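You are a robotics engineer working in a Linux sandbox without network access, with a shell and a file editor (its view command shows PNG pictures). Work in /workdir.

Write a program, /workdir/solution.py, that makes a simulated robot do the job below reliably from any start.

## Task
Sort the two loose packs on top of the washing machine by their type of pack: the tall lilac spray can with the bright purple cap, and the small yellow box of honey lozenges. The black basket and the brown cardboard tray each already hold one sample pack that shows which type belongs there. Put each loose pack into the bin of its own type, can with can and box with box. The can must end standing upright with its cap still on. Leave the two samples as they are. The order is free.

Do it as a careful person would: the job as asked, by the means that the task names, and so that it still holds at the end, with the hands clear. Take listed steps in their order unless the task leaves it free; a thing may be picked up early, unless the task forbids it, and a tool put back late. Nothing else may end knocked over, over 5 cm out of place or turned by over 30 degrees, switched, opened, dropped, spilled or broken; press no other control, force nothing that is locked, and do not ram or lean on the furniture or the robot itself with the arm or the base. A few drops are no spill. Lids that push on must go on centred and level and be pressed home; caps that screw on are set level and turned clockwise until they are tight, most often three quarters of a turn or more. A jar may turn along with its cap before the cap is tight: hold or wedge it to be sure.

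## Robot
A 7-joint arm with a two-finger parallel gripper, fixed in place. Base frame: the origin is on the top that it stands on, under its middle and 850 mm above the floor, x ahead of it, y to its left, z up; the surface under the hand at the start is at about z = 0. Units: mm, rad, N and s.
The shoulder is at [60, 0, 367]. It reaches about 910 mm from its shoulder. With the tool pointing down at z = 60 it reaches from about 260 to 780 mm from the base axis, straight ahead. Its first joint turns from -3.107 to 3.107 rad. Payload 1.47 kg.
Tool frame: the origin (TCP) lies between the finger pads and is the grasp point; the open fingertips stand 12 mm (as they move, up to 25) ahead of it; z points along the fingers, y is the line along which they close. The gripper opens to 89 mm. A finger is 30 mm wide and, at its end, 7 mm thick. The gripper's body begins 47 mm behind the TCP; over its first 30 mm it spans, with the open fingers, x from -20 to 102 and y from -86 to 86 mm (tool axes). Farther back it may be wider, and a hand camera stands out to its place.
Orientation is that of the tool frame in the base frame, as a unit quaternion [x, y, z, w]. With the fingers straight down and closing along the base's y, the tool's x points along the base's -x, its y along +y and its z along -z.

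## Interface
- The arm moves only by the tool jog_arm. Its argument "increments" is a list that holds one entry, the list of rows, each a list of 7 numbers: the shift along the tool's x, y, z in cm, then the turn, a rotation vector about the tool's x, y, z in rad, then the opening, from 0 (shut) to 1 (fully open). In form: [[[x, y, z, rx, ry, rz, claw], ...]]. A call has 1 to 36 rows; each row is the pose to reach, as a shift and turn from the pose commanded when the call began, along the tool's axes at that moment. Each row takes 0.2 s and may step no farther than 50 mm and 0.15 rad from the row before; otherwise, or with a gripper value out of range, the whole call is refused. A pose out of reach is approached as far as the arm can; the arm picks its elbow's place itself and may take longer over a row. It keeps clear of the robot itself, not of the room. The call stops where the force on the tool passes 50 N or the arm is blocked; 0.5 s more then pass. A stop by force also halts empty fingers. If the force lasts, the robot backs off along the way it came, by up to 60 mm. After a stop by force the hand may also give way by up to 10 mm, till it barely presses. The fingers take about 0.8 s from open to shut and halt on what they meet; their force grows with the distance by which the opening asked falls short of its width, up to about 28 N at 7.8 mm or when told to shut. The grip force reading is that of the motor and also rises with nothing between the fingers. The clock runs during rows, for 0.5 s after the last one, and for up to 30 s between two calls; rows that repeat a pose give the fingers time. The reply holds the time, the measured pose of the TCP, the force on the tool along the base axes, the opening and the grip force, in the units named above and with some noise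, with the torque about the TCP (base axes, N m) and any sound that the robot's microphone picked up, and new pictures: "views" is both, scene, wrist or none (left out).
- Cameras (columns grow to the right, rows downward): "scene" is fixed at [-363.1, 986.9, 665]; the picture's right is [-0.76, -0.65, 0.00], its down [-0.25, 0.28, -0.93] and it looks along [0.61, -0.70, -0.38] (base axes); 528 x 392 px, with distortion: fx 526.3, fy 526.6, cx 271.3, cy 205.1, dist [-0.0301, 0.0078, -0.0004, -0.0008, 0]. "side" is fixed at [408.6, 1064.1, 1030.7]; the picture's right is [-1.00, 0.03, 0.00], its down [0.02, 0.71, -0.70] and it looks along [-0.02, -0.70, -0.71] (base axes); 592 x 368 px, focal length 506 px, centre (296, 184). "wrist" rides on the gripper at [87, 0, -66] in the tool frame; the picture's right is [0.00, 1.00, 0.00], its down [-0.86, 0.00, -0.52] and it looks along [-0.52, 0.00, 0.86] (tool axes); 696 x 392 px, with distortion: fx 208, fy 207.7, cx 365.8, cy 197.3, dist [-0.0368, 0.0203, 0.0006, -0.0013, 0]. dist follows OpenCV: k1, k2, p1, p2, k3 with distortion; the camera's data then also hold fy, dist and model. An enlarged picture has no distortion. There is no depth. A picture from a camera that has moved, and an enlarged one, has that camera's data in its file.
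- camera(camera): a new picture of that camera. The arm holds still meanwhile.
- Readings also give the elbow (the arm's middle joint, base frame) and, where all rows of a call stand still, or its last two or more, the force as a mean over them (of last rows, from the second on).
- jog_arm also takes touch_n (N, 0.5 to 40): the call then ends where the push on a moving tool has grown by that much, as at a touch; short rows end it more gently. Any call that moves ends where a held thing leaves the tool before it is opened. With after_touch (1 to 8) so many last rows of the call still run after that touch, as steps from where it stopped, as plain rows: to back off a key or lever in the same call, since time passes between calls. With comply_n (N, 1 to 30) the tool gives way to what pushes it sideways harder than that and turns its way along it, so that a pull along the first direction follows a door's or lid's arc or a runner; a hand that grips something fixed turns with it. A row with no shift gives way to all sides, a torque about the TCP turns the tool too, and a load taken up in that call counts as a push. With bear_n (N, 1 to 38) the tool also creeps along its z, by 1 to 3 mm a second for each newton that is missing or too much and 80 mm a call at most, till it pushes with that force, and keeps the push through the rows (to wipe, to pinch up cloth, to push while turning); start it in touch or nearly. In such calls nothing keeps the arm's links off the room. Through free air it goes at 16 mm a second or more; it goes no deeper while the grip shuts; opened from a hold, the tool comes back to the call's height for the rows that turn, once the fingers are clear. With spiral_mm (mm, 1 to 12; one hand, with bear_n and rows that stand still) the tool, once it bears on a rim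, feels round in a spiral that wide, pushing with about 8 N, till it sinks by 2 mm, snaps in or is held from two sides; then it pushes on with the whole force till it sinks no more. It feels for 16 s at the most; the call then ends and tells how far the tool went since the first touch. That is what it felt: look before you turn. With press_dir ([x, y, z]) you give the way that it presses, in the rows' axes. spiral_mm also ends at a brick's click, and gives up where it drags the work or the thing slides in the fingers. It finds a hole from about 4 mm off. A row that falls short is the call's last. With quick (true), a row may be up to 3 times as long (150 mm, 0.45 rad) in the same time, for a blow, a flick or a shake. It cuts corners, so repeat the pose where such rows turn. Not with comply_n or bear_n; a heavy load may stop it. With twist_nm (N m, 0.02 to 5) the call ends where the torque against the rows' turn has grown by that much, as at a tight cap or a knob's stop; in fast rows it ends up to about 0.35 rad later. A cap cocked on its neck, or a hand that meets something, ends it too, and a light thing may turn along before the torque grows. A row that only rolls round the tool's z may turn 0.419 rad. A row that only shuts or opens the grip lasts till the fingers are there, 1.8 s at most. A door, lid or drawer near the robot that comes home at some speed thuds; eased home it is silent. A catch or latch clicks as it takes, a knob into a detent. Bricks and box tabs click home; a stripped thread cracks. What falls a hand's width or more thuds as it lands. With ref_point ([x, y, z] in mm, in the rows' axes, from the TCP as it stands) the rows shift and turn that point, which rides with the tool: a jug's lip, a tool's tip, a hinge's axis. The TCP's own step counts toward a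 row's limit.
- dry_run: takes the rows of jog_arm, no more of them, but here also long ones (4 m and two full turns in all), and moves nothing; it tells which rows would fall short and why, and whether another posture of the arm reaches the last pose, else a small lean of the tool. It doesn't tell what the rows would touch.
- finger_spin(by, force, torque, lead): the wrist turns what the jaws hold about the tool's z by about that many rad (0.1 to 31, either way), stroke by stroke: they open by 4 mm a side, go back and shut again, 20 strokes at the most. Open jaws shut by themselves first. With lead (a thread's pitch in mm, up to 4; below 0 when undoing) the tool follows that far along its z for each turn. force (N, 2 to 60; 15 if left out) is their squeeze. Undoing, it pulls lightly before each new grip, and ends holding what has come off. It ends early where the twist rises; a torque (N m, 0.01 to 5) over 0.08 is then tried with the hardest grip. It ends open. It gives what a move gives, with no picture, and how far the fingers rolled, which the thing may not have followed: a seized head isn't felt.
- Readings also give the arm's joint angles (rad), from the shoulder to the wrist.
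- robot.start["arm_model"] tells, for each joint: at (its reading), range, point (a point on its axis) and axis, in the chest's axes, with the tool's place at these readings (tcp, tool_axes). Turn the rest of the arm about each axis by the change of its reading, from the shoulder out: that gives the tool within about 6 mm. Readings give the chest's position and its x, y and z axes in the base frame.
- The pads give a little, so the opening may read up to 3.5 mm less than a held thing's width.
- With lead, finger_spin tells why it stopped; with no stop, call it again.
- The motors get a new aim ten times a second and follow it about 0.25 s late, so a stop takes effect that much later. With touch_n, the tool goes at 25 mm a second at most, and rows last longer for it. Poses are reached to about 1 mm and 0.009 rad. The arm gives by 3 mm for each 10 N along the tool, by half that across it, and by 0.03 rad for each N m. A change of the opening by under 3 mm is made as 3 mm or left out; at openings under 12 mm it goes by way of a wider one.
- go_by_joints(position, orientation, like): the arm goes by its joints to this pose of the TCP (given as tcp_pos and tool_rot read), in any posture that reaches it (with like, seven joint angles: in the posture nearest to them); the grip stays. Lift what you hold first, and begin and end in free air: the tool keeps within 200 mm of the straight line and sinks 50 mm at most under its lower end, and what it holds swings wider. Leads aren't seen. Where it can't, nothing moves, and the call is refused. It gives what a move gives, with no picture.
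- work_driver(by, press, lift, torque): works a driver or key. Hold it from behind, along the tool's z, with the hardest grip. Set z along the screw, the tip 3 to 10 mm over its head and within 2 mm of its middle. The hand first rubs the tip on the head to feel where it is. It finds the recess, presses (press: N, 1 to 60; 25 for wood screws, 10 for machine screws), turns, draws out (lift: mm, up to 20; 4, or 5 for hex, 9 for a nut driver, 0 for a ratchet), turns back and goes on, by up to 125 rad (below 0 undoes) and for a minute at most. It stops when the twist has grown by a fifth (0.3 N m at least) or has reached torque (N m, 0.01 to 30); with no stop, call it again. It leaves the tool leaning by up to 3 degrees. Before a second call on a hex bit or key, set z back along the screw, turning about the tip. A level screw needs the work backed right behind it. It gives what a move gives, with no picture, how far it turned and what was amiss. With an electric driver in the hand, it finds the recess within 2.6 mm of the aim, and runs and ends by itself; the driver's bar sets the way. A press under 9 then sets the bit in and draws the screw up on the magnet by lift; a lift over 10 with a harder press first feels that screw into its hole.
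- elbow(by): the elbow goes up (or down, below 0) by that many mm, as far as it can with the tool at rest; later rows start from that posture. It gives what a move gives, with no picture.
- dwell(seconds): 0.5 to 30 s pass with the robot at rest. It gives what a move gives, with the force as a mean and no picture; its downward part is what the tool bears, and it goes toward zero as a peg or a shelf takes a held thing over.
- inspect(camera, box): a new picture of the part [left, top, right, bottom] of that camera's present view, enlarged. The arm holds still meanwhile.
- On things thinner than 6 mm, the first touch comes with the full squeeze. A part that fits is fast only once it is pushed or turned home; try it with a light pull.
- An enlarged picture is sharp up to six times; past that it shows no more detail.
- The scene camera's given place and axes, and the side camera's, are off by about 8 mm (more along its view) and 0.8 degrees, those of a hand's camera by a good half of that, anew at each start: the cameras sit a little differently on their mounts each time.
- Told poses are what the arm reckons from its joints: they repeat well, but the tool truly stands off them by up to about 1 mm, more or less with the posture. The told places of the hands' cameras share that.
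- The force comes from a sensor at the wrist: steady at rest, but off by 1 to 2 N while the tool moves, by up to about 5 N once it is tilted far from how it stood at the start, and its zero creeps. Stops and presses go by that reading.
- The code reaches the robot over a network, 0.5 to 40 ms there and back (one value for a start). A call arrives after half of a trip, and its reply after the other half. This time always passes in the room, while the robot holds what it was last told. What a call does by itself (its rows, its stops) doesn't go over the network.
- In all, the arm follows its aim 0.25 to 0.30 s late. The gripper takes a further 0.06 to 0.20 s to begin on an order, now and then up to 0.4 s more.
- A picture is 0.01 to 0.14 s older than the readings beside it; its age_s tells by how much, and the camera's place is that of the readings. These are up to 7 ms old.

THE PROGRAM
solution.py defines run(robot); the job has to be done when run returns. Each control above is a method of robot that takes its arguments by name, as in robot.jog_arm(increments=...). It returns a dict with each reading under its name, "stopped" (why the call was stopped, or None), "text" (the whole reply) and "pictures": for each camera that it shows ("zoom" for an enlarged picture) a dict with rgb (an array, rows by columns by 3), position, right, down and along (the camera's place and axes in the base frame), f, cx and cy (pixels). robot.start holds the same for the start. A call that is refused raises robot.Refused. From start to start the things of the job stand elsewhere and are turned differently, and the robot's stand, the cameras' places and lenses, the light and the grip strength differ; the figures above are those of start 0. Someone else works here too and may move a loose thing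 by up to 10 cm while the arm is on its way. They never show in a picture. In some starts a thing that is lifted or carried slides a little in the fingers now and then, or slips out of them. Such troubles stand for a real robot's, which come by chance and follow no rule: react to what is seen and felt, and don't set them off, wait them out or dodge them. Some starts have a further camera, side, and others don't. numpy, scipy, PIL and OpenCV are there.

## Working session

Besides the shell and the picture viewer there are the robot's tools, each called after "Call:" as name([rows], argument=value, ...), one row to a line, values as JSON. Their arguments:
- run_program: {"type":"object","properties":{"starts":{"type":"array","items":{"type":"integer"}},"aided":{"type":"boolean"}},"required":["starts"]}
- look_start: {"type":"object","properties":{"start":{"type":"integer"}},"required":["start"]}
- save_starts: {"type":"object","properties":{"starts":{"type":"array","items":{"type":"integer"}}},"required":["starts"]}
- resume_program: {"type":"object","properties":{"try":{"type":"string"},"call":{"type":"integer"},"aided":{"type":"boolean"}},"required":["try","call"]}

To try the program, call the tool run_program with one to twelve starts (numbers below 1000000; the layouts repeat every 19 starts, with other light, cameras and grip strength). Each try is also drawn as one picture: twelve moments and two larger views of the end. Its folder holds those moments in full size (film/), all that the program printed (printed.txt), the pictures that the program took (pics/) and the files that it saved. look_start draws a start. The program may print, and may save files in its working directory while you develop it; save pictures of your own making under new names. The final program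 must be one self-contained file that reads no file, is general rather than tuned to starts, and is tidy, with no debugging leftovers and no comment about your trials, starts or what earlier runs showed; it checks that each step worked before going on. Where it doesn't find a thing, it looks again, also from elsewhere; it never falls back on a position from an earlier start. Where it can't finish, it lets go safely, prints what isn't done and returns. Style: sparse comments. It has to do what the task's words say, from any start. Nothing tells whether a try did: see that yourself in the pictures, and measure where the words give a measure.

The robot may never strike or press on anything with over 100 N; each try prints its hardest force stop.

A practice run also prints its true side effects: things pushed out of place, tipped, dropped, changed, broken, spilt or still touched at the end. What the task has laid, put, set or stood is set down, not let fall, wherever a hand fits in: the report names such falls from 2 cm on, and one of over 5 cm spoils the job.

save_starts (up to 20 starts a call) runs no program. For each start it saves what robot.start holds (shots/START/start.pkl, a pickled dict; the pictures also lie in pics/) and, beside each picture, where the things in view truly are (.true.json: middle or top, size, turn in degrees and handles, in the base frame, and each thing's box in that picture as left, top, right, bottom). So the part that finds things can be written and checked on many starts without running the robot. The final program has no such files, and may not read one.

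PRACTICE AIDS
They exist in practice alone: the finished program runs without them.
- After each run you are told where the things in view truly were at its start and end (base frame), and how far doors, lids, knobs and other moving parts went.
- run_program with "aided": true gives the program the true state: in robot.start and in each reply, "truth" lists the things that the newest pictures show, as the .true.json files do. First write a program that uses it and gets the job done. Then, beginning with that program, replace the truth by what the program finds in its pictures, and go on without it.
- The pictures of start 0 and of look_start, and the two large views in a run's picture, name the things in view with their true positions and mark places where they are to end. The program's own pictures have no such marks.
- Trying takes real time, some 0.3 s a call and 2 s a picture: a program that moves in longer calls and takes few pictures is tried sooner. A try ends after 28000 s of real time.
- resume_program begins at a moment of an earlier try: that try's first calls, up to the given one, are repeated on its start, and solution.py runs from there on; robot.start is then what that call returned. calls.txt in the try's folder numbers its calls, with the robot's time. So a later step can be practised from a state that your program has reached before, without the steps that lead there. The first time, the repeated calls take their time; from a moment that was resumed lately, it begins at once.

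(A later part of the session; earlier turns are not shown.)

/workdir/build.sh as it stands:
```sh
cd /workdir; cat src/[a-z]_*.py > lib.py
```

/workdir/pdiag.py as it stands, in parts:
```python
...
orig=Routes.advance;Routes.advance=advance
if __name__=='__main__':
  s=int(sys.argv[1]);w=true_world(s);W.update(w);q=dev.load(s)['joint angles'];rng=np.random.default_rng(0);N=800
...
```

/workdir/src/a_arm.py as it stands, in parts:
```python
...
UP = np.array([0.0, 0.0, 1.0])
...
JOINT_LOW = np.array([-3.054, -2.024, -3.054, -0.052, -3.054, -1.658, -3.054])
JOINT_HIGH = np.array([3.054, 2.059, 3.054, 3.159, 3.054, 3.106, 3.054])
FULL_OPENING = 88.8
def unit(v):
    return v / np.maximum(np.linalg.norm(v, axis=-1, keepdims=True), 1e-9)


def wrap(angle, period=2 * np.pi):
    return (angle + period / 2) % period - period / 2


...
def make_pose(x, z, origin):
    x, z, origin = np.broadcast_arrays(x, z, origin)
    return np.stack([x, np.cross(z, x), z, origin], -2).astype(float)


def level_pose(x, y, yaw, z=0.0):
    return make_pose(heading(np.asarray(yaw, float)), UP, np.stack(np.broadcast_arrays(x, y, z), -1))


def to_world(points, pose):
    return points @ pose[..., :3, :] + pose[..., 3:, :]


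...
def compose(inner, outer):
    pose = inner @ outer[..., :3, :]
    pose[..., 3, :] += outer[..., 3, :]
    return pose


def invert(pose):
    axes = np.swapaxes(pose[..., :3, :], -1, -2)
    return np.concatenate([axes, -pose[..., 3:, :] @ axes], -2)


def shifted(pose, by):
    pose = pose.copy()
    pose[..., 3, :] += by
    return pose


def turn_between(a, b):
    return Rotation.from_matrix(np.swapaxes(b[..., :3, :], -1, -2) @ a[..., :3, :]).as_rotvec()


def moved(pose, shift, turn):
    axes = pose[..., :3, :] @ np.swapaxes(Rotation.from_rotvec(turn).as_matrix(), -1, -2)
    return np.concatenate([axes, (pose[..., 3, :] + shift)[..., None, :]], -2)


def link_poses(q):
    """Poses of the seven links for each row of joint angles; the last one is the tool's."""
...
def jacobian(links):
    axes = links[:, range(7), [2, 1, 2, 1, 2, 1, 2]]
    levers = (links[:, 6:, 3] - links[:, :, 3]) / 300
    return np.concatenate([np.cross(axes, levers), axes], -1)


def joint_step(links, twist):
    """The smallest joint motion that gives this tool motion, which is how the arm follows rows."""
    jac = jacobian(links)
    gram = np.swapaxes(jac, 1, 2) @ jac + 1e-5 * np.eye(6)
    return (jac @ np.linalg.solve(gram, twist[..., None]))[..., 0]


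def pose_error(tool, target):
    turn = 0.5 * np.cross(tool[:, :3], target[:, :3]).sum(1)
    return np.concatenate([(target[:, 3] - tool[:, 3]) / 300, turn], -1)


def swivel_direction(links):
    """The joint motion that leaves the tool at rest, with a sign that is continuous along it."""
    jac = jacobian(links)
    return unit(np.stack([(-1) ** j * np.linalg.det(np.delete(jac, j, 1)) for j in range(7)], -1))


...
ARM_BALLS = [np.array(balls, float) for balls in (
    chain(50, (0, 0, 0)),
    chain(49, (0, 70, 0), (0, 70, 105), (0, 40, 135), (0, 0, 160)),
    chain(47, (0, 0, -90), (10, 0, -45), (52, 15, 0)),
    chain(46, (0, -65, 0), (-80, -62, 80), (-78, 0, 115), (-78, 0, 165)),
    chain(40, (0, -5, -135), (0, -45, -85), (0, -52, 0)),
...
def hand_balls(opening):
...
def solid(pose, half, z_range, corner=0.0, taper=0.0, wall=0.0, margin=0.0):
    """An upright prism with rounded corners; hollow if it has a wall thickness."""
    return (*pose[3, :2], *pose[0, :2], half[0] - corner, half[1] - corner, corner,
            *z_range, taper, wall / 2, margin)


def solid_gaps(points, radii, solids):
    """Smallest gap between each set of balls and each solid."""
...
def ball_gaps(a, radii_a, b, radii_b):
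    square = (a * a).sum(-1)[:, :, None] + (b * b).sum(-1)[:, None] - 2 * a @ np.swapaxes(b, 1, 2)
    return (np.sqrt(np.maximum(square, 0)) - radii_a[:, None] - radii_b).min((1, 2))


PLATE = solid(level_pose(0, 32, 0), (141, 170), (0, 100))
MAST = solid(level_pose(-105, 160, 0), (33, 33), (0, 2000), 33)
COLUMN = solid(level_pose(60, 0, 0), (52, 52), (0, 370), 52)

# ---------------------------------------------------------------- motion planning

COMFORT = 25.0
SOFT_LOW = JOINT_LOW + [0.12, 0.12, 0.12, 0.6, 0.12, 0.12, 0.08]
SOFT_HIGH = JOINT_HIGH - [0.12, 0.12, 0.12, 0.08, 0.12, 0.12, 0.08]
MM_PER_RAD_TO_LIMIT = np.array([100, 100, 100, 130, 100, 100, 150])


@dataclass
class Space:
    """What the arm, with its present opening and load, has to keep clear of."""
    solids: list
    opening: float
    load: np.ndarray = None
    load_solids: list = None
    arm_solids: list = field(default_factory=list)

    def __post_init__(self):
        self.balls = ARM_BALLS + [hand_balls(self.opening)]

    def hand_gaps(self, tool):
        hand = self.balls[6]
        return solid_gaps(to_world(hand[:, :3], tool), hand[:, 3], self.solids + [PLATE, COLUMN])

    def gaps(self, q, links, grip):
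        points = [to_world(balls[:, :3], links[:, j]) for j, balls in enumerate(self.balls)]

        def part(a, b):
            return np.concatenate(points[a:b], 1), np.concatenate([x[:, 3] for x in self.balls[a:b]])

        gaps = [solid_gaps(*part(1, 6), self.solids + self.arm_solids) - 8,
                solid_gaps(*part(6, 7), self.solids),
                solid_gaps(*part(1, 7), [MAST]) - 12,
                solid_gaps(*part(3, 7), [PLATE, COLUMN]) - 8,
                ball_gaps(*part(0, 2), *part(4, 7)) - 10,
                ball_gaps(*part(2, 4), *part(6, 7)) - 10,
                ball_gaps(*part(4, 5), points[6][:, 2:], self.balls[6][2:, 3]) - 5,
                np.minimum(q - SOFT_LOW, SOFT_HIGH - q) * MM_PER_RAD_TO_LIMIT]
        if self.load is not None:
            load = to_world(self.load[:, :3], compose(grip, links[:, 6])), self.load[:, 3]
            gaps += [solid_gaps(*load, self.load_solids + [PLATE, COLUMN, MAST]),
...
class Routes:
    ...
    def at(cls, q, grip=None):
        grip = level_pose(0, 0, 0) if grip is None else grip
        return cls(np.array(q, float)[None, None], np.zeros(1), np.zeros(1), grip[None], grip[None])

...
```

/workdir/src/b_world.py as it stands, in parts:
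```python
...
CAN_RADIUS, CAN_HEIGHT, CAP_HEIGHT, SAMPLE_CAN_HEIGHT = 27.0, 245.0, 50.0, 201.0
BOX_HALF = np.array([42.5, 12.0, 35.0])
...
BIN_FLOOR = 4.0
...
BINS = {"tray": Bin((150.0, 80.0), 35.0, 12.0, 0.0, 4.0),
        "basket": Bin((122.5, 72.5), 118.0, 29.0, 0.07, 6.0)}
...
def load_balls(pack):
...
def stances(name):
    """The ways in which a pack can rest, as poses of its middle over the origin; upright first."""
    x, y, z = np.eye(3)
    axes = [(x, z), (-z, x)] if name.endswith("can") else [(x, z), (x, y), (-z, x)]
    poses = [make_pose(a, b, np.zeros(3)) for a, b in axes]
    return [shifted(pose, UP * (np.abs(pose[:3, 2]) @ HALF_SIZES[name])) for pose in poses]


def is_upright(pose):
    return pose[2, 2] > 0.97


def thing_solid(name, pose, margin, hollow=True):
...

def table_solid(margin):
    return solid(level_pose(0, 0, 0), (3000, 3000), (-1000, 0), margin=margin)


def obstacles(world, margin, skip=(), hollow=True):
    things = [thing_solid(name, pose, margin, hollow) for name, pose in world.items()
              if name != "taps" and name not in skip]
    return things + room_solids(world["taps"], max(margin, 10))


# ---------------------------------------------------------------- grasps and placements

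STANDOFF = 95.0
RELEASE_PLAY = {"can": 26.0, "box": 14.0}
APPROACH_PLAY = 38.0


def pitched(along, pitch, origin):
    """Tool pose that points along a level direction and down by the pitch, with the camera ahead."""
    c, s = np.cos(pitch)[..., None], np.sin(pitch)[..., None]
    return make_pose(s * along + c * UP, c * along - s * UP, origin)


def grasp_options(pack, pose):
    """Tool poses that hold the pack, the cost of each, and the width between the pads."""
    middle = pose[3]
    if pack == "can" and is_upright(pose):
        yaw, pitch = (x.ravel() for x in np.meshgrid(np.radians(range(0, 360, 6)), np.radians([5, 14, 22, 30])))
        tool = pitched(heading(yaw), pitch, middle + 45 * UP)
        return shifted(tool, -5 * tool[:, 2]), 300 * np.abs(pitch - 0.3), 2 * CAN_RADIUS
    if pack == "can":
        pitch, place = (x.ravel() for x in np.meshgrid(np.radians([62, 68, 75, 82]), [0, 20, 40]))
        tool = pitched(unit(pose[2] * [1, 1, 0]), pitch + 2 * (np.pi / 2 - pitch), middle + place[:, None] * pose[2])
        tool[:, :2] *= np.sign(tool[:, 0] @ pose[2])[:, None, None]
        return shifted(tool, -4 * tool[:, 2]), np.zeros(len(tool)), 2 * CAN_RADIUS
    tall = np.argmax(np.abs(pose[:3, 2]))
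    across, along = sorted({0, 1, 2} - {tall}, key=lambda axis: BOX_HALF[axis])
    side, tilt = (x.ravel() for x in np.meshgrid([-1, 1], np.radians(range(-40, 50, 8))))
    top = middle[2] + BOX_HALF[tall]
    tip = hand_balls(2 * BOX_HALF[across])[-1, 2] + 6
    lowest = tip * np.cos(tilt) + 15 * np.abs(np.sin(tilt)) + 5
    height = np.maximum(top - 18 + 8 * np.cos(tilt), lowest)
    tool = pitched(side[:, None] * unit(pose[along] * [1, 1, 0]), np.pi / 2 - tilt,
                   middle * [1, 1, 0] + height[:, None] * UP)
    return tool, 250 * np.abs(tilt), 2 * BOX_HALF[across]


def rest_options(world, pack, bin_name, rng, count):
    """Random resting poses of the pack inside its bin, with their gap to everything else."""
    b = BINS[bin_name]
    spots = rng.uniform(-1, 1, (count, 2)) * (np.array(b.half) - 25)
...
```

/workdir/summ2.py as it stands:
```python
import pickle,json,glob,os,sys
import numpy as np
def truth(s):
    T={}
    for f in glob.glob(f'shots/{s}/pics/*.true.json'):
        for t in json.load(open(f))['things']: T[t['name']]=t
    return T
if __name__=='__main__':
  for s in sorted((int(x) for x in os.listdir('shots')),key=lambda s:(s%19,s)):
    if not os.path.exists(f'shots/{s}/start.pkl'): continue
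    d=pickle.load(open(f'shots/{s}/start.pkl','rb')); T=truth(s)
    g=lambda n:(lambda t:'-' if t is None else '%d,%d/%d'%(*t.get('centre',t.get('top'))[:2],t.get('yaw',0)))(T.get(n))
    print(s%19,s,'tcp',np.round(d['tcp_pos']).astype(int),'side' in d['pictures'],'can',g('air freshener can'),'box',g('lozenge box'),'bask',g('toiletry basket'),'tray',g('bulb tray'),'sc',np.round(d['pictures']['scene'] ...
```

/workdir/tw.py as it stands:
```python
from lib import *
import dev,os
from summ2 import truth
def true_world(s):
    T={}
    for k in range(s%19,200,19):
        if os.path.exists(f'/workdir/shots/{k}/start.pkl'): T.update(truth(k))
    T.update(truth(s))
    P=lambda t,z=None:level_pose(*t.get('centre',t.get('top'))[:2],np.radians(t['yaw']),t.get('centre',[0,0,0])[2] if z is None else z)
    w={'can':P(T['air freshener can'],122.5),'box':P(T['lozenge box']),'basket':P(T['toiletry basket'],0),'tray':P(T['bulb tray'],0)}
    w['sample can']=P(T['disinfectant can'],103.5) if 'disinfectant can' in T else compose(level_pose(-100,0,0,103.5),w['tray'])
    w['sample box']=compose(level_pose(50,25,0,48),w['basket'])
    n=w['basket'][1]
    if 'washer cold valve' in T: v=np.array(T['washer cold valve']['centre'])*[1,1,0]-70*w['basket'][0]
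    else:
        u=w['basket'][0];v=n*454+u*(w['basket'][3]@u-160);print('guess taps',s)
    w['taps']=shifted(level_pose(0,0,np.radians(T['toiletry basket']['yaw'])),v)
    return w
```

```bash
cd /workdir && ls runs; for r in runs/*; do echo == $r; head -c 2500 $r/printed.txt; done 2>/dev/null | head -150; cat exp1.py | head -70
```

```text
003_start1
004_start1
005_start1
006_start1
007_start1
== runs/003_start1
start 0.0 [460.8, -47.4, 328.2] [0.001, 1.0, 0.001, 0.001] [-1.63, -0.883, 1.176, 2.206, 0.806, 1.433, 2.361] [121.0, 210.0, 568.3] 88.8 None
move 2.0 [419.5, 150.4, 329.6] [0.001, 1.0, -0.001, 0.001] [-1.196, -1.121, 1.122, 2.224, 0.946, 1.614, 2.747] [11.0, 253.0, 515.0] 88.8 None
time: 2.0
tcp_pos: [419.5, 150.4, 329.6]
tool_rot: [0.001, 1.0, -0.001, 0.001]
force: [-0.1, -0.2, 0.0]
moment: [0.02, -0.01, -0.01]
grip_width: 88.8
grasp_force: 0.0
joint angles: [-1.196, -1.121, 1.122, 2.224, 0.946, 1.614, 2.747]
elbow: [11.0, 253.0, 515.0]
joints allow a turn about the tool's z of: [0.349, -6.283]
chest position: [-0.0, 0.0, 367.0]
chest axes: [[1.0, 0.0, 0.0], [0.0, 1.0, 0.0], [0.0, 0.0, 1.0]]
move 3.1 [399.3, 200.0, 259.6] [0.001, 1.0, 0.0, 0.001] [-1.084, -1.215, 1.271, 2.321, 1.11, 1.536, 2.834] [-21.9, 261.0, 483.9] 88.8 None
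ascene None None None None None None None
aside None None None None None None None
awrist None None None None None None None
taken
move 6.6 [399.9, 200.0, 259.6] [0.709, -0.705, -0.001, 0.0] [-1.04, -1.075, 1.293, 2.328, 1.028, 1.421, 1.311] [-23.1, 242.1, 519.0] 88.8 None
bscene None None None None None None None
bside None None None None None None None
bwrist None None None None None None None
move 9.1 [399.9, 199.9, 259.6] [0.708, -0.706, -0.001, 0.0] [-1.04, -1.075, 1.293, 2.33, 1.028, 1.421, 1.312] [-23.1, 242.1, 519.0] 52.8 None
cscene None None None None None None None
cside None None None None None None None
cwrist None None None None None None None
move 11.3 [399.9, 199.9, 259.5] [0.708, -0.706, -0.001, 0.0] [-1.04, -1.075, 1.293, 2.33, 1.028, 1.421, 1.312] [-23.1, 242.1, 519.0] 23.9 None
dscene None None None None None None None
dside None None None None None None None
dwrist None None None None None None None
move 13.6 [399.9, 199.9, 259.5] [0.708, -0.706, -0.001, 0.0] [-1.04, -1.075, 1.293, 2.33, 1.028, 1.421, 1.312] [-23.1, 242.1, 519.0] 0.0 None
escene None None None None None None None
eside None None None None None None None
ewrist None None None None None None None
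move 16.3 [399.9, 199.9, 259.4] [0.708, -0.706, -0.001, 0.0] [-1.04, -1.075, 1.293, 2.33, 1.028, 1.419, 1.311] [-23.1, 242.1, 519.0] 88.8 None
fullscene None None None None None None None
fullside None None None None None None None
move 17.7 [399.5, 300.6, 299.7] [-0.707, 0.707, 0.0, -0.001] [-1.054, -1.089, 1.319, 2.058, 1.03, 1.55, 1.543] [-21.1, 245.9, 514.0] 88.8 None
move 19.7 [299.7, 349.7, 299.4] [0.708, -0.706, 0.001, 0.0] [-1.068, -1.803, 0.941== runs/004_start1
1.3 [ 0.023  0.039  0.005  0.005 -0.023 -0.033  0.019] [ 0.   0.1 -0.3] None
4.3 [-0.01   0.002  0.009 -0.002  0.003  0.001 -0.005] [-0.1  0.5 -0.1] None
8.1 [-0.005  0.     0.005  0.    -0.003 -0.002 -0.002] [-0.1  0.  -0.3] None
10.6 [-0.005 -0.01  -0.001  0.001  0.045  0.002 -0.035] [ 0.3 -0.5  0.2] None
13.2 [-0.021 -0.001  0.045 -0.001 -0.025 -0.01  -0.009] [-0.  -0.5  0.2] None
15.7 [ 0.012  0.004 -0.026 -0.002  0.042 -0.003 -0.022] [ 0.4 -0.2 -0.9] None
16.9 [ 0.014 -0.002 -0.03   0.005  0.051 -0.005 -0.027] [-0.   0.2 -0.6] None
19.6 [-0.027  0.     0.033 -0.001 -0.014  0.002  0.007] [-1.   0.2 -0.4] None
22.2 [-0.076  0.     0.089 -0.001 -0.02  -0.022  0.   ] [-0.1  0.2  0.6] None
24.8 [ 0.013  0.002 -0.014 -0.004  0.003  0.004  0.   ] [ 0.6 -0.4  0.1] None
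25.6 [ 0.013  0.004 -0.014 -0.006  0.003  0.004 -0.002] [ 0.   0.6 -0.4] None
26.4 [ 0.016  0.002 -0.016 -0.002  0.005  0.004 -0.002] [-0.3  0.  -0.2] None
27.2 [ 0.016  0.002 -0.019 -0.002  0.01   0.004 -0.006] [-0.5  0.1 -0.5] None
28.1 [ 0.021  0.002 -0.026 -0.002  0.012  0.002 -0.009] [ 0.8 -0.2 -0.4] None
29.1 [ 0.033 -0.002 -0.037  0.003  0.014 -0.003 -0.012] [-0.5  0.1 -0.6] None
30.3 [ 0.008  0.    -0.01   0.001  0.005  0.    -0.001] [ 0.   0.  -0.3] None
31.9 [ 0.003 -0.002 -0.005  0.003  0.    -0.003 -0.004] [ 0.2 -0.9  0. ] None
== runs/005_start1
1.3 [ 0.021  0.035  0.007  0.003 -0.026 -0.033  0.023] None
3.9 [-0.012  0.002  0.009 -0.002  0.003  0.    -0.002] None
6.7 [-0.033  0.001  0.048  0.005 -0.019 -0.01   0.006] None
8.5 [-0.03  -0.016  0.072  0.011 -0.044 -0.017  0.006] None
11.1 [-0.01  -0.007  0.034 -0.003 -0.025 -0.001  0.01 ] None
13.4 [-0.007  0.009  0.    -0.021  0.     0.013  0.005] None
15.0 [-0.006 -0.016  0.111  0.011 -0.114 -0.013  0.019] None
18.6 [-0.026  0.009  0.042 -0.043 -0.033  0.015  0.013] None
20.4 [ 0.002 -0.003 -0.001  0.006 -0.004 -0.006  0.007] None
23.0 [-0.056 -0.096  0.136  0.194 -0.105 -0.08  -0.036] None
24.5 [-0.027  0.007  0.213 -0.014 -0.206 -0.034  0.014] None
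26.0 [-0.026 -0.082  0.053  0.147 -0.081 -0.038 -0.062] None
28.6 [-0.036 -0.012  0.079 -0.003 -0.051 -0.026 -0.013] None
refused [0.785, 1.14, -0.355, 0.424, 2.07, 0.989, -0.07] it found no way there; nothing moved
30.5 [ 0.003 -0.007  0.023  0.012 -0.028 -0.006 -0.004] None
32.3 [ 0.041 -0.069 -0.138  0.129  0.106  0.022 -0.055] None
refused [0.73, 1.37, 0.904, 0.3, 1.533, 2.072, 0.666] it found no way there; nothing moved
refused [0.776, 1.469, 1.679, 0.3, 0.885, 2.14, -0.508] it found no way there; nothing moved
refused [0.373, 1.296, 0.372, 0.3, 1.397, 2.022, -0.259] it found no way there; nothing moved
refused [0.421, 1.159, 0.931, 0.957, 1.72, 2.2, 1.174] it found no way there; nothing moved
refused [0.201, 0.955, 0.799, 1.261, 1.372, 1.577, 0.802] it found no way there; nothing moved
35.1 [-0.006 -0.006  0.006  0.012 -0.005 -0.01  -0.005] None
36.8 [-0.026 -0.002  0.046  0.005 -0.021 -0.011  0.012] None
39.2 [ 0.004 -0.006 -0.019  0.006  0.018 -0.008 -0.004] None
40.9 [ 0.022 -0.013 -0.071 -0.008  0.061 -0.012 -0.011] None
42.8 [-0.002  0.     0.005  0.001 -0.005  0.001 -0.001] None
44.9 [ 0.014 -0.052 -0.057 -0.002  0.024 -0.015  0.056] None
46.5 [-0.015  0.009  0.018  0.007  0.039  0.006 -0.058] None
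48.9 [ 0.002  0.    -0.009  0.004  0.013 -0.005 -0.004] None
51.0 [ 0.021 -0.005 -0.038  0.001  0.026 -0.007 -0.009] None
53.6 [ 0.002 -0.012  0.027  0.019 -0.022  0.008 -0.011] None
55.0 [ 0.007 -0.006  0.013  0.016 -0.007  0.002 -0.013] None
57.0 [ 0.004 -0.227  0.438  0.48  -0.071  0.075 -0.46 ] None
59.0 [ 0.007  0.008 -0.015 -0.027 -0.031 -0.01   0.05 ] None
61.5 [-0.004  0.001  0.035 -0.009 -0.038  0.008  0.008] None
64.1 [ 0.007  0.003 -0.013 -0.002  0.013 -0.007 -0.001] None
65.6 [ 0.    -0.004  0.     0.009  0.005  0.005 -0.007] None
66.8 [-0.001 -0.001  0.    -0.002  0.     0.     0.   == runs/006_start1
== runs/007_start1
[430.2, -90.2, 300.1] None
[399.7, -99.7, 198.8] None
[379.9, -99.1, 200.9] None
[419.3, -50.4, 320.0] None
[660.4, -78.3, 288.4] None

def selfgaps(links,op=88.8):
    B=ARM_BALLS+[hand_balls(op)];P=[to_world(b[:,:3],links[:,j]) for j,b in enumerate(B)];r=[b[:,3] for b in B]
    c=lambda a,b:(np.concatenate(P[a:b],1),np.concatenate(r[a:b]))
    return np.column_stack([solid_gaps(*c(1,7),[MAST]),solid_gaps(*c(3,7),[PLATE,COLUMN]),ball_gaps(*c(0,2),*c(4,7)),ball_gaps(*c(2,3),*c(5,7)),ball_gaps(*c(3,5),P[6][:,2:],r[6][2:])]),c(1,7)
def sim(q,T,n=8):
    L=link_poses(q);A=L[:,6];w=turn_between(A,T);d=T[:,3]-A[:,3];out=[]
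    for k in range(1,n+1):
        t=moved(A,d*k/n,w*k/n)
        for _ in range(2):
            q=q+joint_step(L,pose_error(L[:,6],t));L=link_poses(q)
        out.append((q,L,np.abs(pose_error(L[:,6],t)).max(1)))
    return out
def run(robot):
    import pickle
    rng=np.random.default_rng(3);LOG=[]
    room=[solid(level_pose(300,-700,0),(2000,490),(-900,2000)),solid(level_pose(520,-130,0),(330,320),(-900,250)),solid(level_pose(0,-130,0),(2000,320),(-900,100))]
    r=robot.start;goal=None
    for it in range(420):
        q=np.array([r['joint angles']]);A=link_poses(q)[:,6]
        if it%10==9:
            L=link_poses(q);s=rng.choice([-1,1]);x=q
            for k in range(6):
                x=x+s*.06*swivel_direction(link_poses(x));x=x+joint_step(link_poses(x),pose_error(link_poses(x)[:,6],A))
            g,c=selfgaps(link_poses(x))
            if solid_gaps(*c,room).min()>60 and g.min()>15 and np.minimum(x-JOINT_LOW,JOINT_HIGH-x).min()>.1:
                try:
                    if it%20==9: r=robot.elbow(by=float(link_poses(x)[0,3,3,2]-L[0,3,3,2]));kind='elbow'
                    else: r=robot.go_by_joints(position=r['tcp_pos'],orientation=r['tool_rot'],like=x[0].tolist());kind='gbj'
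                    LOG.append((kind,q[0],x[0],np.array(r['joint angles']),r['stopped'],r['text']))
                except robot.Refused as e: print(it,e)
                continue
        if it%12==0:
            goal=rng.uniform([-100,-50,150],[550,550,480]);zz=unit(rng.normal(size=3)+[0,0,-1]);goalR=make_pose(unit(np.cross(zz,rng.normal(size=3))),zz,goal)[None]
        N=60;w=turn_between(A,goalR)[0]
        d=unit(unit(goal-A[0,3])+rng.normal(size=(N,3))*.7)*70;w=unit(unit(w)+rng.normal(size=(N,3))*.7)*.3
        T=moved(A.repeat(N,0),d,w);S=sim(q.repeat(N,0),T);ok=np.ones(N,bool)
        g0,c0=selfgaps(link_poses(q));m0=solid_gaps(*c0,room).min()
        for x,L,e in S:
            g,c=selfgaps(L);ok&=(solid_gaps(*c,room).min(1)>min(60,m0-2))&(g.min(1)>min(0,g0.min()-1))&(e<.003)&(x>JOINT_LOW).all(1)&(x<JOINT_HIGH).all(1)&(np.abs(x-q).max(1)<.9)
        if not ok.any(): continue
        i=np.flatnonzero(ok)[0];n=4
        rows=[[*(A[0,:3]@d[i]*k/n/10),*(A[0,:3]@w[i]*k/n),1.0] for k in range(1,n+1)]
        r=robot.jog_arm(increments=[[list(map(float,x)) for x in rows]],views='none')
        LOG.append(('jog',q[0],S[-1][0][i],np.array(r['joint angles']),r['stopped'],r['text']))
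    pickle.dump(LOG,open('log.pkl','wb'))
```

```bash
cd /workdir && export OMP_NUM_THREADS=1 OPENBLAS_NUM_THREADS=1 && cp src/a_arm.py a_arm.old && cp src/b_world.py b_world.old && python - <<'E'
p='src/a_arm.py';s=open(p).read()
s=s[:s.index('# ---------------------------------------------------------------- motion planning')]
s=s.replace('''def joint_step(links, twist):
    """The smallest joint motion that gives this tool motion, which is how the arm follows rows."""
    jac = jacobian(links)
    gram = np.swapaxes(jac, 1, 2) @ jac + 1e-5 * np.eye(6)
    return (jac @ np.linalg.solve(gram, twist[..., None]))[..., 0]


def pose_error(tool, target):
    turn = 0.5 * np.cross(tool[:, :3], target[:, :3]).sum(1)
    return np.concatenate([(target[:, 3] - tool[:, 3]) / 300, turn], -1)
''','''def tool_pose(q):
    return link_poses(np.reshape(q, (-1, 7)))[:, 6].reshape(*np.shape(q)[:-1], 4, 3)


def joint_step(q, target, damping=1e-5):
    """The smallest joint motion towards a tool pose, which is how the arm follows rows, and the miss."""
    links = link_poses(q)
    tool, jac = links[:, 6], jacobian(links)
    turn = 0.5 * np.cross(tool[:, :3], target[..., :3, :]).sum(1)
    error = np.concatenate([(target[..., 3, :] - tool[:, 3]) / 300, turn], -1)
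    gram = np.swapaxes(jac, 1, 2) @ jac + damping * np.eye(6)
    miss = np.abs(error).max(1) + ((tool[:, :3] * target[..., :3, :]).sum((1, 2)) < 1)
    return (jac @ np.linalg.solve(gram, error[..., None]))[..., 0], miss
''')
s=s.replace('''def swivel_direction(links):
    """The joint motion that leaves the tool at rest, with a sign that is continuous along it."""
    jac = jacobian(links)
''','''def swivel_direction(q):
    """The joint motion that leaves the tool at rest."""
    jac = jacobian(link_poses(q))
''')
s+='''# ---------------------------------------------------------------- motion planning

COMFORT = 25.0
SOFT_LOW = JOINT_LOW + [0.12, 0.12, 0.12, 0.5, 0.12, 0.12, 0.06]
SOFT_HIGH = JOINT_HIGH - [0.12, 0.12, 0.12, 0.08, 0.12, 0.12, 0.06]
MM_PER_RAD_TO_LIMIT = np.array([100, 100, 100, 100, 100, 100, 150])
JOINT_WEIGHT = np.array([1.2, 1.2, 1.0, 1.0, 0.7, 0.7, 0.45])
NO_GRIP = level_pose(0, 0, 0)


@dataclass
class Space:
    """What the arm, with its present opening and load, has to keep clear of."""
    solids: list
    opening: float
    load: np.ndarray = None
    keep_level: bool = False
    arm_solids: list = field(default_factory=list)
    load_solids: list = field(default_factory=list)

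    def __post_init__(self):
        self.balls = ARM_BALLS + [hand_balls(self.opening)]

    def hand_gaps(self, tool):
        hand = self.balls[6]
        return solid_gaps(to_world(hand[:, :3], tool), hand[:, 3], self.solids + [PLATE, COLUMN, TABLE])

    def gaps(self, q, grip=NO_GRIP):
        """Clearances in mm for joint angles of any shape; grips go with its first axis."""
        flat = q.reshape(-1, 7)
        links = link_poses(flat)
        points = [to_world(balls[:, :3], links[:, j]) for j, balls in enumerate(self.balls)]

        def part(a, b):
            return np.concatenate(points[a:b], 1), np.concatenate([x[:, 3] for x in self.balls[a:b]])

        gaps = [solid_gaps(*part(1, 6), self.solids + self.arm_solids + [TABLE]) - 6,
                solid_gaps(*part(6, 7), self.solids + [TABLE]),
                solid_gaps(*part(1, 7), [MAST]) - 12,
                solid_gaps(*part(3, 7), [PLATE, COLUMN]) - 5,
                ball_gaps(*part(0, 2), *part(4, 7)) - 8,
                ball_gaps(*part(2, 4), *part(6, 7)) - 8,
                ball_gaps(*part(4, 5), points[6][:, 2:], self.balls[6][2:, 3]) - 5,
                np.minimum(flat - SOFT_LOW, SOFT_HIGH - flat) * MM_PER_RAD_TO_LIMIT]
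        if self.load is not None:
            load = to_world(self.load[:, :3], compose(spread(grip, len(flat)), links[:, 6])), self.load[:, 3]
            gaps += [solid_gaps(*load, self.solids + self.load_solids + [PLATE, COLUMN, MAST]),
                     ball_gaps(*part(0, 5), *load) - 10]
        return np.column_stack(gaps).reshape(*q.shape[:-1], -1)

    def rate(self, paths, grips=NO_GRIP, leaving=False):
        """Cost of joint paths by how tight they are; when leaving, a gap may begin below zero."""
        gaps = self.gaps(paths, grips)
        floor = np.minimum(gaps[:, :1] - 1.5, 0) if leaving else 0
        tight = tightness(gaps)
        travel = 300 * np.linalg.norm(np.diff(paths, axis=1) * JOINT_WEIGHT, axis=-1)
        risk = 3 * (tight[:, 1:] * travel).sum(1) + 600 * tight.max(1)
        return np.where((gaps > floor).all((1, 2)), risk + travel.sum(1), np.inf)


def spread(grips, count):
    grips = grips.reshape(-1, 4, 3)
    return grips.repeat(count // len(grips), 0)


def tightness(gaps):
    return (np.maximum(1 - gaps / COMFORT, 0) ** 2).sum(-1)


def joint_distance(a, b):
    return 300 * np.linalg.norm((a - b) * JOINT_WEIGHT, axis=-1)


def solve_postures(targets, near, rng):
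    """One posture for each tool pose, from random guesses about the given one, and which are valid."""
    q = near + rng.normal(size=(len(targets), 7)) * rng.choice([0.3, 0.8, 1.6], (len(targets), 1))
    for damping in np.geomspace(0.05, 1e-4, 16):
        q[:, ::2] = wrap(q[:, ::2])
        q[:, 1::2] = np.clip(q, SOFT_LOW + 0.1, SOFT_HIGH - 0.1)[:, 1::2]
        step, miss = joint_step(q, targets, damping)
        q += step / np.maximum(np.abs(step).max(1, keepdims=True) / 0.7, 1)
    return q, (miss < 0.004) & (q > SOFT_LOW).all(1) & (q < SOFT_HIGH).all(1)


def track(q, poses):
    """Joint paths that the arm takes through rows of tool poses, and how far it can follow them."""
    path, sound = [q], [np.ones(len(q), bool)]
    for target in np.swapaxes(poses, 0, 1):
        for _ in range(2):
            step, miss = joint_step(q, target)
            q = q + np.clip(step, -0.5, 0.5)
        sound.append(sound[-1] & (miss < 0.02) & (np.abs(q - path[-1]).max(1) < 0.3))
        path.append(q)
    return np.stack(path, 1), np.stack(sound, 1)


def straight_poses(start, end, steps):
    shift, turn = end[..., 3, :] - start[..., 3, :], turn_between(start, end)
    return np.stack([moved(start, shift * k / steps, turn * k / steps) for k in range(1, steps + 1)], -3)


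def slide(space, q, shift, grips=NO_GRIP, steps=7, leaving=False):
    """Where straight shifts of the tool end, and their cost."""
    start = tool_pose(q)
    paths, sound = track(q, straight_poses(start, shifted(start, shift), steps))
    return paths[:, -1], np.where(sound[:, -1], space.rate(paths, grips, leaving), np.inf)


def connect(space, starts, goals, grips, rng, knots=14, rounds=16):
    """Bend joint paths away from everything near; returns them finely divided, with their costs."""
    n, inner = len(goals), np.arange(knots)
    starts = np.broadcast_to(starts, goals.shape)
    share = np.linspace(0, 1, knots + 2)[:, None]
    bulge = rng.normal(size=(n, 1, 7)) * rng.choice([0.0, 0.25, 0.5], (n, 1, 1))
    paths = starts[:, None] + share * (goals - starts)[:, None] + np.sin(np.pi * share) * bulge
    ends = tool_pose(paths[:, [0, -1]])[:, :, 3]
    line = (ends[:, :1] + share[1:-1] * (ends[:, 1:] - ends[:, :1]))[:, :, None]

    def lean(tool):
        held = compose(spread(grips, tool.size // 12), tool.reshape(-1, 4, 3))
        return held[:, 2, :2].reshape(*tool.shape[:-2], 2) * space.keep_level

    for limit in np.geomspace(0.35, 0.04, rounds):
        probes = paths[:, 1:-1, None] + 0.01 * np.eye(8, 7, -1)
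        tool = tool_pose(probes)
        gaps = space.gaps(probes, grips)
        active = gaps[:, :, :1] < 40
        strain = np.concatenate([active * (40 - gaps) / 28, 2.5 * lean(tool),
                                 (tool[..., 3, :] - line) / (700 if space.load is None else 300)], -1)
        slope = (strain[:, :, 1:] - strain[:, :, :1]) / 0.01
        swivel = swivel_direction(((paths[:, 1:] + paths[:, :-1]) / 2).reshape(-1, 7)).reshape(n, -1, 7, 1)
        metric = (knots + 1) * (np.diag(JOINT_WEIGHT ** 2) + 3 * swivel * np.swapaxes(swivel, 2, 3))
        pull = (metric @ np.diff(paths, axis=1)[..., None])[..., 0]
        gradient = (slope @ strain[:, :, 0, :, None])[..., 0] + pull[:, :-1] - pull[:, 1:]
        hessian = np.zeros((n, knots, knots, 7, 7))
        hessian[:, inner, inner] = (slope @ np.swapaxes(slope, 2, 3) + metric[:, 1:] + metric[:, :-1]
                                    + 0.4 / limit * np.eye(7))
        hessian[:, inner[1:], inner[:-1]] = hessian[:, inner[:-1], inner[1:]] = -metric[:, 1:-1]
        hessian = np.swapaxes(hessian, 2, 3).reshape(n, 7 * knots, 7 * knots)
        step = np.linalg.solve(hessian, gradient.reshape(n, -1, 1))
        step /= np.maximum(np.abs(step).max(1, keepdims=True) / limit, 1)
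        paths[:, 1:-1] -= step.reshape(n, knots, 7)

    paths = divide(paths, 5)
    level = np.linalg.norm(lean(tool_pose(paths)), axis=-1).max(1) < 0.4
    return paths, np.where(level, space.rate(paths, grips, leaving=True), np.inf)


def divide(paths, parts):
    share = np.arange(parts)[:, None] / parts
    fine = paths[:, :-1, None] + share * np.diff(paths, axis=1)[:, :, None]
    return np.concatenate([fine.reshape(len(paths), -1, 7), paths[:, -1:]], 1)


def shortlist(cost, postures, count):
    """The cheapest entries, passing over those whose postures are much like an earlier one's."""
    cost, chosen = cost.copy(), []
    while len(chosen) < count and np.isfinite(cost).any():
        chosen.append(np.argmin(cost))
        cost += 250 * (np.abs(postures - postures[chosen[-1]]).max(1) < 0.7)
        cost[chosen[-1]] = np.inf
    return np.array(chosen, int)
'''
s=s.replace("COLUMN = solid(level_pose(60, 0, 0), (52, 52), (0, 370), 52)\n","COLUMN = solid(level_pose(60, 0, 0), (52, 52), (0, 370), 52)\nTABLE = solid(level_pose(0, 0, 0), (3000, 3000), (-1000, 0))\n")
open(p,'w').write(s)

p='src/b_world.py';s=open(p).read()
s=s[:s.index('# ---------------------------------------------------------------- grasps and placements')]
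s=s.replace('''def table_solid(margin):
    return solid(level_pose(0, 0, 0), (3000, 3000), (-1000, 0), margin=margin)


''','')
s+='''# ---------------------------------------------------------------- grasps and placements

STANDOFF = 95.0
APPROACH_PLAY = 36.0
RELEASE_PLAY = {"can": 28.0, "box": 14.0}
WITHDRAWAL = {"can": 90.0, "box": 95.0}
OVER_RIM = 25.0


def finger_reach(opening):
    return np.interp(opening, (24, 53, 89), (25, 22, 12))


def grip_options(pack, pose):
    """Tool poses in the pack's own frame, the cost of each, and the width between the pads."""
    x, y, z = np.eye(3)
    tools, costs = [], []
    if pack == "can":
        for pitch, height, camera in itertools.product(np.radians([2, 12, 22, 30]), (45, 25), (1, -1)):
            along = np.cos(pitch) * x - np.sin(pitch) * z
            tools.append(make_pose(camera * np.cross(along, y), along, height * z - 5 * along))
            costs.append(400 * abs(pitch - 0.25) + 250 * (camera < 0))
        return np.array(tools), np.array(costs), 2 * CAN_RADIUS
    tall = np.argmax(np.abs(pose[:3, 2]))
    across, lengthwise = sorted({0, 1, 2} - {tall}, key=lambda axis: BOX_HALF[axis])
    width = 2 * BOX_HALF[across]
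    up, ahead = np.eye(3)[tall] * np.sign(pose[tall, 2]), np.eye(3)[lengthwise]
    for tilt, depth in itertools.product(np.radians(range(-48, 49, 12)), (36, 29, 22)):
        along = np.sin(tilt) * ahead - np.cos(tilt) * up
        depth = min(depth, 2 * BOX_HALF[tall] - 5 - 15 * abs(np.sin(tilt)))
        tips = (BOX_HALF[tall] - depth) * up
        tools.append(make_pose(np.cos(tilt) * ahead + np.sin(tilt) * up, along,
                               tips - (finger_reach(width) - 12) * along - 12 * along * np.cos(tilt)))
        costs.append(400 * abs(tilt) + 25 * (36 - depth))
    return np.array(tools), np.array(costs), width


def twins(pack, pose):
    """Poses of the pack that look the same as this one."""
    if pack == "can":
        return compose(level_pose(0, 0, np.radians(range(0, 360, 5))), pose)
    return np.array([pose, np.vstack([2 * np.outer(pose[:3] @ up, up) - pose[:3], pose[3]])]
                    if (up := pose[np.argmax(np.abs(pose[:3, 2]))]).any() else [])


def rest_options(world, pack, bin_name, rng, count):
    """Random resting poses of the pack inside its bin, and their cost."""
    spots = rng.uniform(-1, 1, (count, 2)) * (np.array(BINS[bin_name].half) - 25)
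    frames = compose(level_pose(*spots.T, rng.uniform(-np.pi, np.pi, count), BIN_FLOOR), world[bin_name])
    options = stances(pack)[:1]
    if pack == "box":
        options = stances(pack)
        options += [pose * [1, -1, -1] + 2 * pose[3] * [[0], [0], [0], [1]] for pose in options]
    rests = compose(np.array(options)[rng.integers(len(options), size=count)], frames)
    balls = load_balls(pack)
    room = solid_gaps(to_world(balls[:, :3], rests), balls[:, 3], obstacles(world, 0, [pack]) + [PLATE]).min(1)
    cost = 1500 * np.maximum(1 - room / (45 if pack == "can" else 25), 0) ** 2
    return rests[room > 5], cost[room > 5]


def within_reach(tool):
    wrist = tool[:, 3] - 247 * tool[:, 2] - [60, 0, 367]
    return np.linalg.norm(wrist, axis=1) < 720


@dataclass
class Visits:
    """Ways to a contact pose and away from it, as the postures before, at and after it."""
    before: np.ndarray
    at: np.ndarray
    after: np.ndarray
    grip: np.ndarray
    cost: np.ndarray

    def __getitem__(self, i):
        return Visits(self.before[i], self.at[i], self.after[i], self.grip[i], self.cost[i])


class Handling:
    """Plans how one pack gets from where it is into its bin."""

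    def __init__(self, world, pack, bin_name, width, rng):
        self.world, self.pack, self.bin_name, self.rng = world, pack, bin_name, rng
        balls, near = load_balls(pack), obstacles(world, 2, [pack])
        opening = min(width + APPROACH_PLAY, FULL_OPENING)
        self.travel = Space(obstacles(world, 10, hollow=False), opening)
        self.approach = Space(near, opening, arm_solids=[thing_solid(pack, world[pack], 5)])
        self.hold = Space(near, width, balls)
        self.carry = Space(obstacles(world, 8, [pack]), width, balls, pack == "can" and is_upright(world[pack]),
                           load_solids=[TABLE])
        self.release = Space(near, min(width + RELEASE_PLAY[pack], FULL_OPENING))
        self.descent = BINS[bin_name].height + OVER_RIM - BIN_FLOOR

    def postures(self, tools, grip, cost, space, near, count):
        """Draw promising tool poses, evenly over the grips, and solve the arm for them."""
        usable = np.flatnonzero(within_reach(tools) & (tools[:, 2, 2] < 0.02))
        gaps = space.hand_gaps(tools[usable])
        usable, score = usable[gaps.min(1) > 0], (cost[usable] + 1000 * tightness(gaps))[gaps.min(1) > 0]
        if not len(usable):
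            return np.empty((0, 7)), usable
        lowest = np.full(grip.max() + 1, np.inf)
        np.minimum.at(lowest, grip[usable], score)
        weight = np.exp((lowest[grip[usable]] - score) / 400)
        weight *= np.exp((score.min() - lowest[grip[usable]]) / 1500) / np.bincount(grip[usable], weight)[grip[usable]]
        drawn = self.rng.choice(usable, count, p=weight / weight.sum())
        q, valid = solve_postures(tools[drawn], near, self.rng)
        q, drawn = q[valid], drawn[valid]
        clear = space.gaps(q).min(1) > 0 if len(q) else []
        return q[clear], drawn[clear]

    def picks(self, near, grips, grip_cost, count):
        poses = twins(self.pack, self.world[self.pack])
        grip, twin = np.indices((len(grips), len(poses))).reshape(2, -1)
        tools = compose(invert(grips[grip]), poses[twin])
        cost = grip_cost[grip] + 5000 * np.abs(tools[:, 1, 2])
        q, drawn = self.postures(tools, grip, cost, self.approach, near, count)
        if not len(q):
            return None
        grip, tools = grip[drawn], tools[drawn]
        before, way_in = slide(self.approach, q, -STANDOFF * tools[:, 2])
        rise = self.rng.choice([45, 60, 100, 140], (len(q), 1))
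        after, way_out = slide(self.hold, q, rise * UP, grips[grip], leaving=True)
        ends = self.travel.rate(before[:, None]) + self.carry.rate(after[:, None], grips[grip])
        visits = Visits(before, q, after, grip, cost[drawn] + way_in + way_out + ends)
        return visits[np.isfinite(visits.cost)]

    def places(self, near, grips, count):
        rests, rest_cost = rest_options(self.world, self.pack, self.bin_name, self.rng, 20 * count)
        if not len(rests):
            return None
        grip, rest = self.rng.integers([len(grips), len(rests)], size=(20 * count, 2)).T
        tools = compose(invert(grips[grip]), rests[rest])
        q, drawn = self.postures(tools, grip, rest_cost[rest], self.release, near, count)
        if not len(q):
            return None
        grip, back = grip[drawn], -tools[drawn, 2]
        before, way_in = slide(self.hold, q, self.descent * UP, grips[grip], steps=9)
        if self.pack == "box":
            back = unit(back + UP * self.rng.choice([0, 9], (len(q), 1)))
        after, way_out = slide(self.release, q, WITHDRAWAL[self.pack] * back)
        ends = self.carry.rate(before[:, None], grips[grip])
        visits = Visits(before, q, after, grip, rest_cost[rest[drawn]] + way_in + way_out + ends)
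        return visits[np.isfinite(visits.cost)]

    def plan(self, q, grips, grip_cost, count, holding=False):
        """The cheapest whole motion: its cost, the pick, the place and the two paths through free air."""
        if holding:
            picks = Visits(q[None], q[None], q[None], np.zeros(1, int), np.zeros(1))
        else:
            picks = self.picks(q, grips, grip_cost, count)
        if picks is None or not len(picks.cost):
            return None
        used, picks.grip = np.unique(picks.grip, return_inverse=True)
        grips = grips[used]
        picks = picks[np.argsort(picks.cost + 1.5 * joint_distance(picks.before, q))[:400]]
        places = self.places(picks.after[self.rng.integers(len(picks.cost), size=count)], grips, count)
        if places is None or not len(places.cost):
            return None
        i, j = np.nonzero(picks.grip[:, None] == places.grip)
        guess = (picks.cost[i] + places.cost[j] + 1.5 * joint_distance(picks.before[i], q)
                 + 2 * joint_distance(picks.after[i], places.before[j]))
        best = shortlist(guess, np.hstack([picks.at[i], places.at[j]]), 14)
        if not len(best):
            return None
        picks, places = picks[i[best]], places[j[best]]
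        carries, cost = connect(self.carry, picks.after, places.before, grips[picks.grip], self.rng)
        travels = carries[:, :1]
        if not holding:
            travels, travel_cost = connect(self.travel, q, picks.before, NO_GRIP, self.rng)
            cost = cost + travel_cost
        cost = cost + picks.cost + places.cost
        k = np.argmin(cost)
        return Plan(cost[k], grips[picks.grip[k]], travels[k], picks[k], carries[k], places[k]) \\
            if np.isfinite(cost[k]) else None


@dataclass
class Plan:
    cost: float
    grip: np.ndarray
    travel: np.ndarray
    pick: Visits
    carry: np.ndarray
    place: Visits
'''
s=s.replace('''    return np.array([pose, np.vstack([2 * np.outer(pose[:3] @ up, up) - pose[:3], pose[3]])]
                    if (up := pose[np.argmax(np.abs(pose[:3, 2]))]).any() else [])
''','''    return np.array([pose, moved(pose, 0, np.pi * pose[np.argmax(np.abs(pose[:3, 2]))])])
''')
open(p,'w').write(s)
E
sh build.sh; cat > ptest.py <<'E'
from tw import *
import time,sys
np.set_printoptions(suppress=True,precision=2,linewidth=170)
def report(s,pack,b,w,H,p,t):
    T=tool_pose(p.place.at);rest=compose(p.grip,T);loc=compose(rest,invert(w[b]));G=tool_pose(p.pick.at)
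    sw=[np.abs((swivel_direction(x[:-1])*np.diff(x,axis=0)).sum(1)).sum() for x in(p.travel,p.carry)]
    print(s,pack,'t%.1f cost %.0f (%.0f %.0f)'%(t,p.cost,p.pick.cost,p.place.cost),'gaps tr %.0f pk %.0f ca %.0f pl %.0f'%(H.travel.gaps(p.travel[8:]).min(),H.approach.gaps(p.pick.at).min(),H.carry.gaps(p.carry,p.grip).min(),H.release.gaps(p.place.at).min()),'len %.0f %.0f sw %.1f %.1f'%(*[joint_distance(x[1:],x[:-1]).sum() for x in(p.travel,p.carry)],*sw),'rest',loc[3].round(),'yaw %.0f'%np.degrees(np.arctan2(loc[0,1],loc[0,0])),'pitch %.0f z %.0f'%(np.degrees(np.arctan2(-T[2,2],T[0,2])),G[3,2]))
    return rest
if __name__=='__main__':
 for s in map(int,sys.argv[2:]):
    w=true_world(s);q=np.array(dev.load(s)['joint angles']);rng=np.random.default_rng(0);N=int(sys.argv[1])
    for pack,b in(('box','basket'),('can','tray')):
        t=time.time();tools,c,wd=grip_options(pack,w[pack]);H=Handling(w,pack,b,wd,rng);p=H.plan(q,invert(tools),c,N)
        if p is None: print(s,pack,'FAIL');continue
        w[pack]=report(s,pack,b,w,H,p,time.time()-t);q=p.place.after
E
(python ptest.py 2000 0 1 3 4 5 6 7 8 9 > p1.txt 2>&1 &) ; python ptest.py 2000 10 11 12 13 14 15 16 17 18 > p2.txt 2>&1; sleep 5; cat p1.txt p2.txt
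```

```text
0 box t1.9 cost 6916 (734 4681) gaps tr 53 pk 40 ca 6 pl 0 len 413 624 sw 0.8 1.1 rest [-38.  -7.  39.] yaw -81 pitch 114 z 70
0 can t1.9 cost 1247 (221 183) gaps tr 27 pk 22 ca 26 pl 46 len 639 204 sw 0.1 0.1 rest [ 70.  -7. 127.] yaw 110 pitch 22 z 149
1 box t2.2 cost 4251 (764 2841) gaps tr 38 pk 26 ca 18 pl 1 len 185 415 sw 0.2 1.0 rest [-39.  -4.  39.] yaw 84 pitch 66 z 70
1 can t1.8 cost 943 (246 112) gaps tr 34 pk 30 ca 36 pl 36 len 429 156 sw 0.4 0.1 rest [ 62.   2. 127.] yaw 84 pitch 30 z 170
3 box FAIL
3 can t2.0 cost 2753 (269 216) gaps tr 27 pk 28 ca 35 pl 23 len 714 293 sw 0.5 0.7 rest [ 53.  -6. 126.] yaw -180 pitch 22 z 169
4 box t2.1 cost 6294 (792 3580) gaps tr 46 pk 38 ca 4 pl 2 len 746 690 sw 0.5 1.9 rest [-35.  -8.  39.] yaw 94 pitch 66 z 70
4 can t2.0 cost 1268 (304 149) gaps tr 36 pk 29 ca 27 pl 35 len 509 305 sw 0.1 0.2 rest [ 66.  -2. 126.] yaw 167 pitch 30 z 170
5 box t2.2 cost 2872 (615 1830) gaps tr 20 pk 25 ca 24 pl 6 len 205 200 sw 0.1 0.0 rest [-49.  -5.  39.] yaw -43 pitch 90 z 73
5 can t1.8 cost 938 (304 165) gaps tr 37 pk 40 ca 39 pl 47 len 343 126 sw 0.1 0.3 rest [ 62.  -4. 126.] yaw -138 pitch 30 z 170
6 box t1.9 cost 4805 (781 2614) gaps tr 25 pk 26 ca 14 pl 3 len 470 461 sw 0.2 0.2 rest [-42.   1.  39.] yaw -85 pitch 114 z 70
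6 can t1.8 cost 1288 (409 152) gaps tr 33 pk 40 ca 39 pl 38 len 559 166 sw 0.1 0.1 rest [ 54.  -8. 126.] yaw 106 pitch 168 z 169
7 box t1.9 cost 5604 (597 3711) gaps tr 20 pk 39 ca 8 pl 0 len 495 475 sw 0.8 0.8 rest [-37.   0.  39.] yaw -86 pitch 114 z 63
7 can t1.8 cost 1424 (292 221) gaps tr 37 pk 44 ca 37 pl 28 len 504 346 sw 0.9 0.0 rest [  0.  -3. 127.] yaw 159 pitch 30 z 170
8 box t1.8 cost 13265 (666 3584) gaps tr 14 pk 29 ca 15 pl 1 len 1101 333 sw 1.2 0.3 rest [-37.  -5.  39.] yaw -78 pitch 114 z 70
8 can t2.0 cost 1586 (533 200) gaps tr 34 pk 32 ca 27 pl 31 len 422 351 sw 0.4 0.1 rest [ 33.   3. 126.] yaw 145 pitch 150 z 150
9 box t2.3 cost 7450 (853 3211) gaps tr 29 pk 19 ca 6 pl 4 len 1264 472 sw 1.0 0.1 rest [-37.  -5.  39.] yaw 88 pitch 66 z 70
9 can t2.0 cost 1033 (213 168) gaps tr 36 pk 35 ca 28 pl 25 len 455 197 sw 1.0 0.0 rest [ 75.  -7. 126.] yaw 155 pitch 22 z 169
10 box t2.1 cost 5264 (702 2152) gaps tr 33 pk 38 ca 23 pl 4 len 651 472 sw 0.4 0.6 rest [-55.  -0.  39.] yaw 128 pitch 78 z 72
10 can t1.9 cost 1791 (458 356) gaps tr 37 pk 38 ca 22 pl 28 len 511 456 sw 0.1 0.0 rest [ 77. -15. 126.] yaw 141 pitch 168 z 169
11 box FAIL
11 can t1.9 cost 1091 (244 201) gaps tr 25 pk 41 ca 38 pl 50 len 447 199 sw 0.3 0.2 rest [  8.  -9. 127.] yaw -153 pitch 30 z 170
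12 box t2.1 cost 5718 (826 2112) gaps tr 15 pk 38 ca 26 pl 4 len 487 885 sw 0.0 0.1 rest [-41.   0.  39.] yaw -86 pitch 114 z 70
12 can t1.7 cost 1377 (327 205) gaps tr 18 pk 32 ca 28 pl 21 len 509 249 sw 0.2 0.3 rest [ -1.   6. 127.] yaw 121 pitch 30 z 170
13 box t2.2 cost 7484 (659 5279) gaps tr 33 pk 27 ca 4 pl 1 len 450 601 sw 0.6 0.5 rest [-34.   5.  39.] yaw -101 pitch 114 z 63
13 can t2.0 cost 1810 (226 234) gaps tr 28 pk 25 ca 25 pl 25 len 835 361 sw 0.8 0.3 rest [ 77.   4. 127.] yaw 139 pitch 22 z 169
guess taps 14
14 box t2.7 cost 2625 (631 1507) gaps tr 23 pk 28 ca 25 pl 6 len 222 262 sw 0.2 0.0 rest [-46.  -9.  39.] yaw -39 pitch 78 z 72
14 can t2.0 cost 1007 (211 206) gaps tr 39 pk 29 ca 33 pl 35 len 381 209 sw 0.6 0.5 rest [ 41.  -2. 127.] yaw -157 pitch 22 z 169
15 box t2.2 cost 2813 (688 1689) gaps tr 37 pk 18 ca 21 pl 3 len 241 176 sw 0.0 0.1 rest [-54.   1.  39.] yaw -127 pitch 90 z 73
15 can t1.8 cost 1263 (347 304) gaps tr 39 pk 43 ca 36 pl 39 len 525 87 sw 0.4 0.1 rest [ 73. -13. 127.] yaw -164 pitch 30 z 170
16 box FAIL
16 can t1.9 cost 2963 (252 259) gaps tr 38 pk 35 ca 22 pl 43 len 611 175 sw 0.3 0.3 rest [ 71.  13. 127.] yaw -141 pitch 30 z 170
17 box t2.0 cost 8562 (671 3142) gaps tr 23 pk 46 ca 10 pl 1 len 514 516 sw 0.2 0.5 rest [-40.  -0.  39.] yaw -94 pitch 114 z 70
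17 can t1.7 cost 1504 (242 200) gaps tr 34 pk 27 ca 28 pl 24 len 755 228 sw 0.1 0.2 rest [ 71.   4. 127.] yaw 161 pitch 22 z 169
18 box t2.3 cost 4377 (524 2726) gaps tr 40 pk 42 ca 20 pl 1 len 185 671 sw 0.1 0.3 rest [-53.   6.  39.] yaw 138 pitch 78 z 65
18 can t2.3 cost 1979 (521 201) gaps tr 38 pk 59 ca 26 pl 27 len 878 363 sw 1.0 0.5 rest [ 64.   3. 127.] yaw 167 pitch 30 z 170
```

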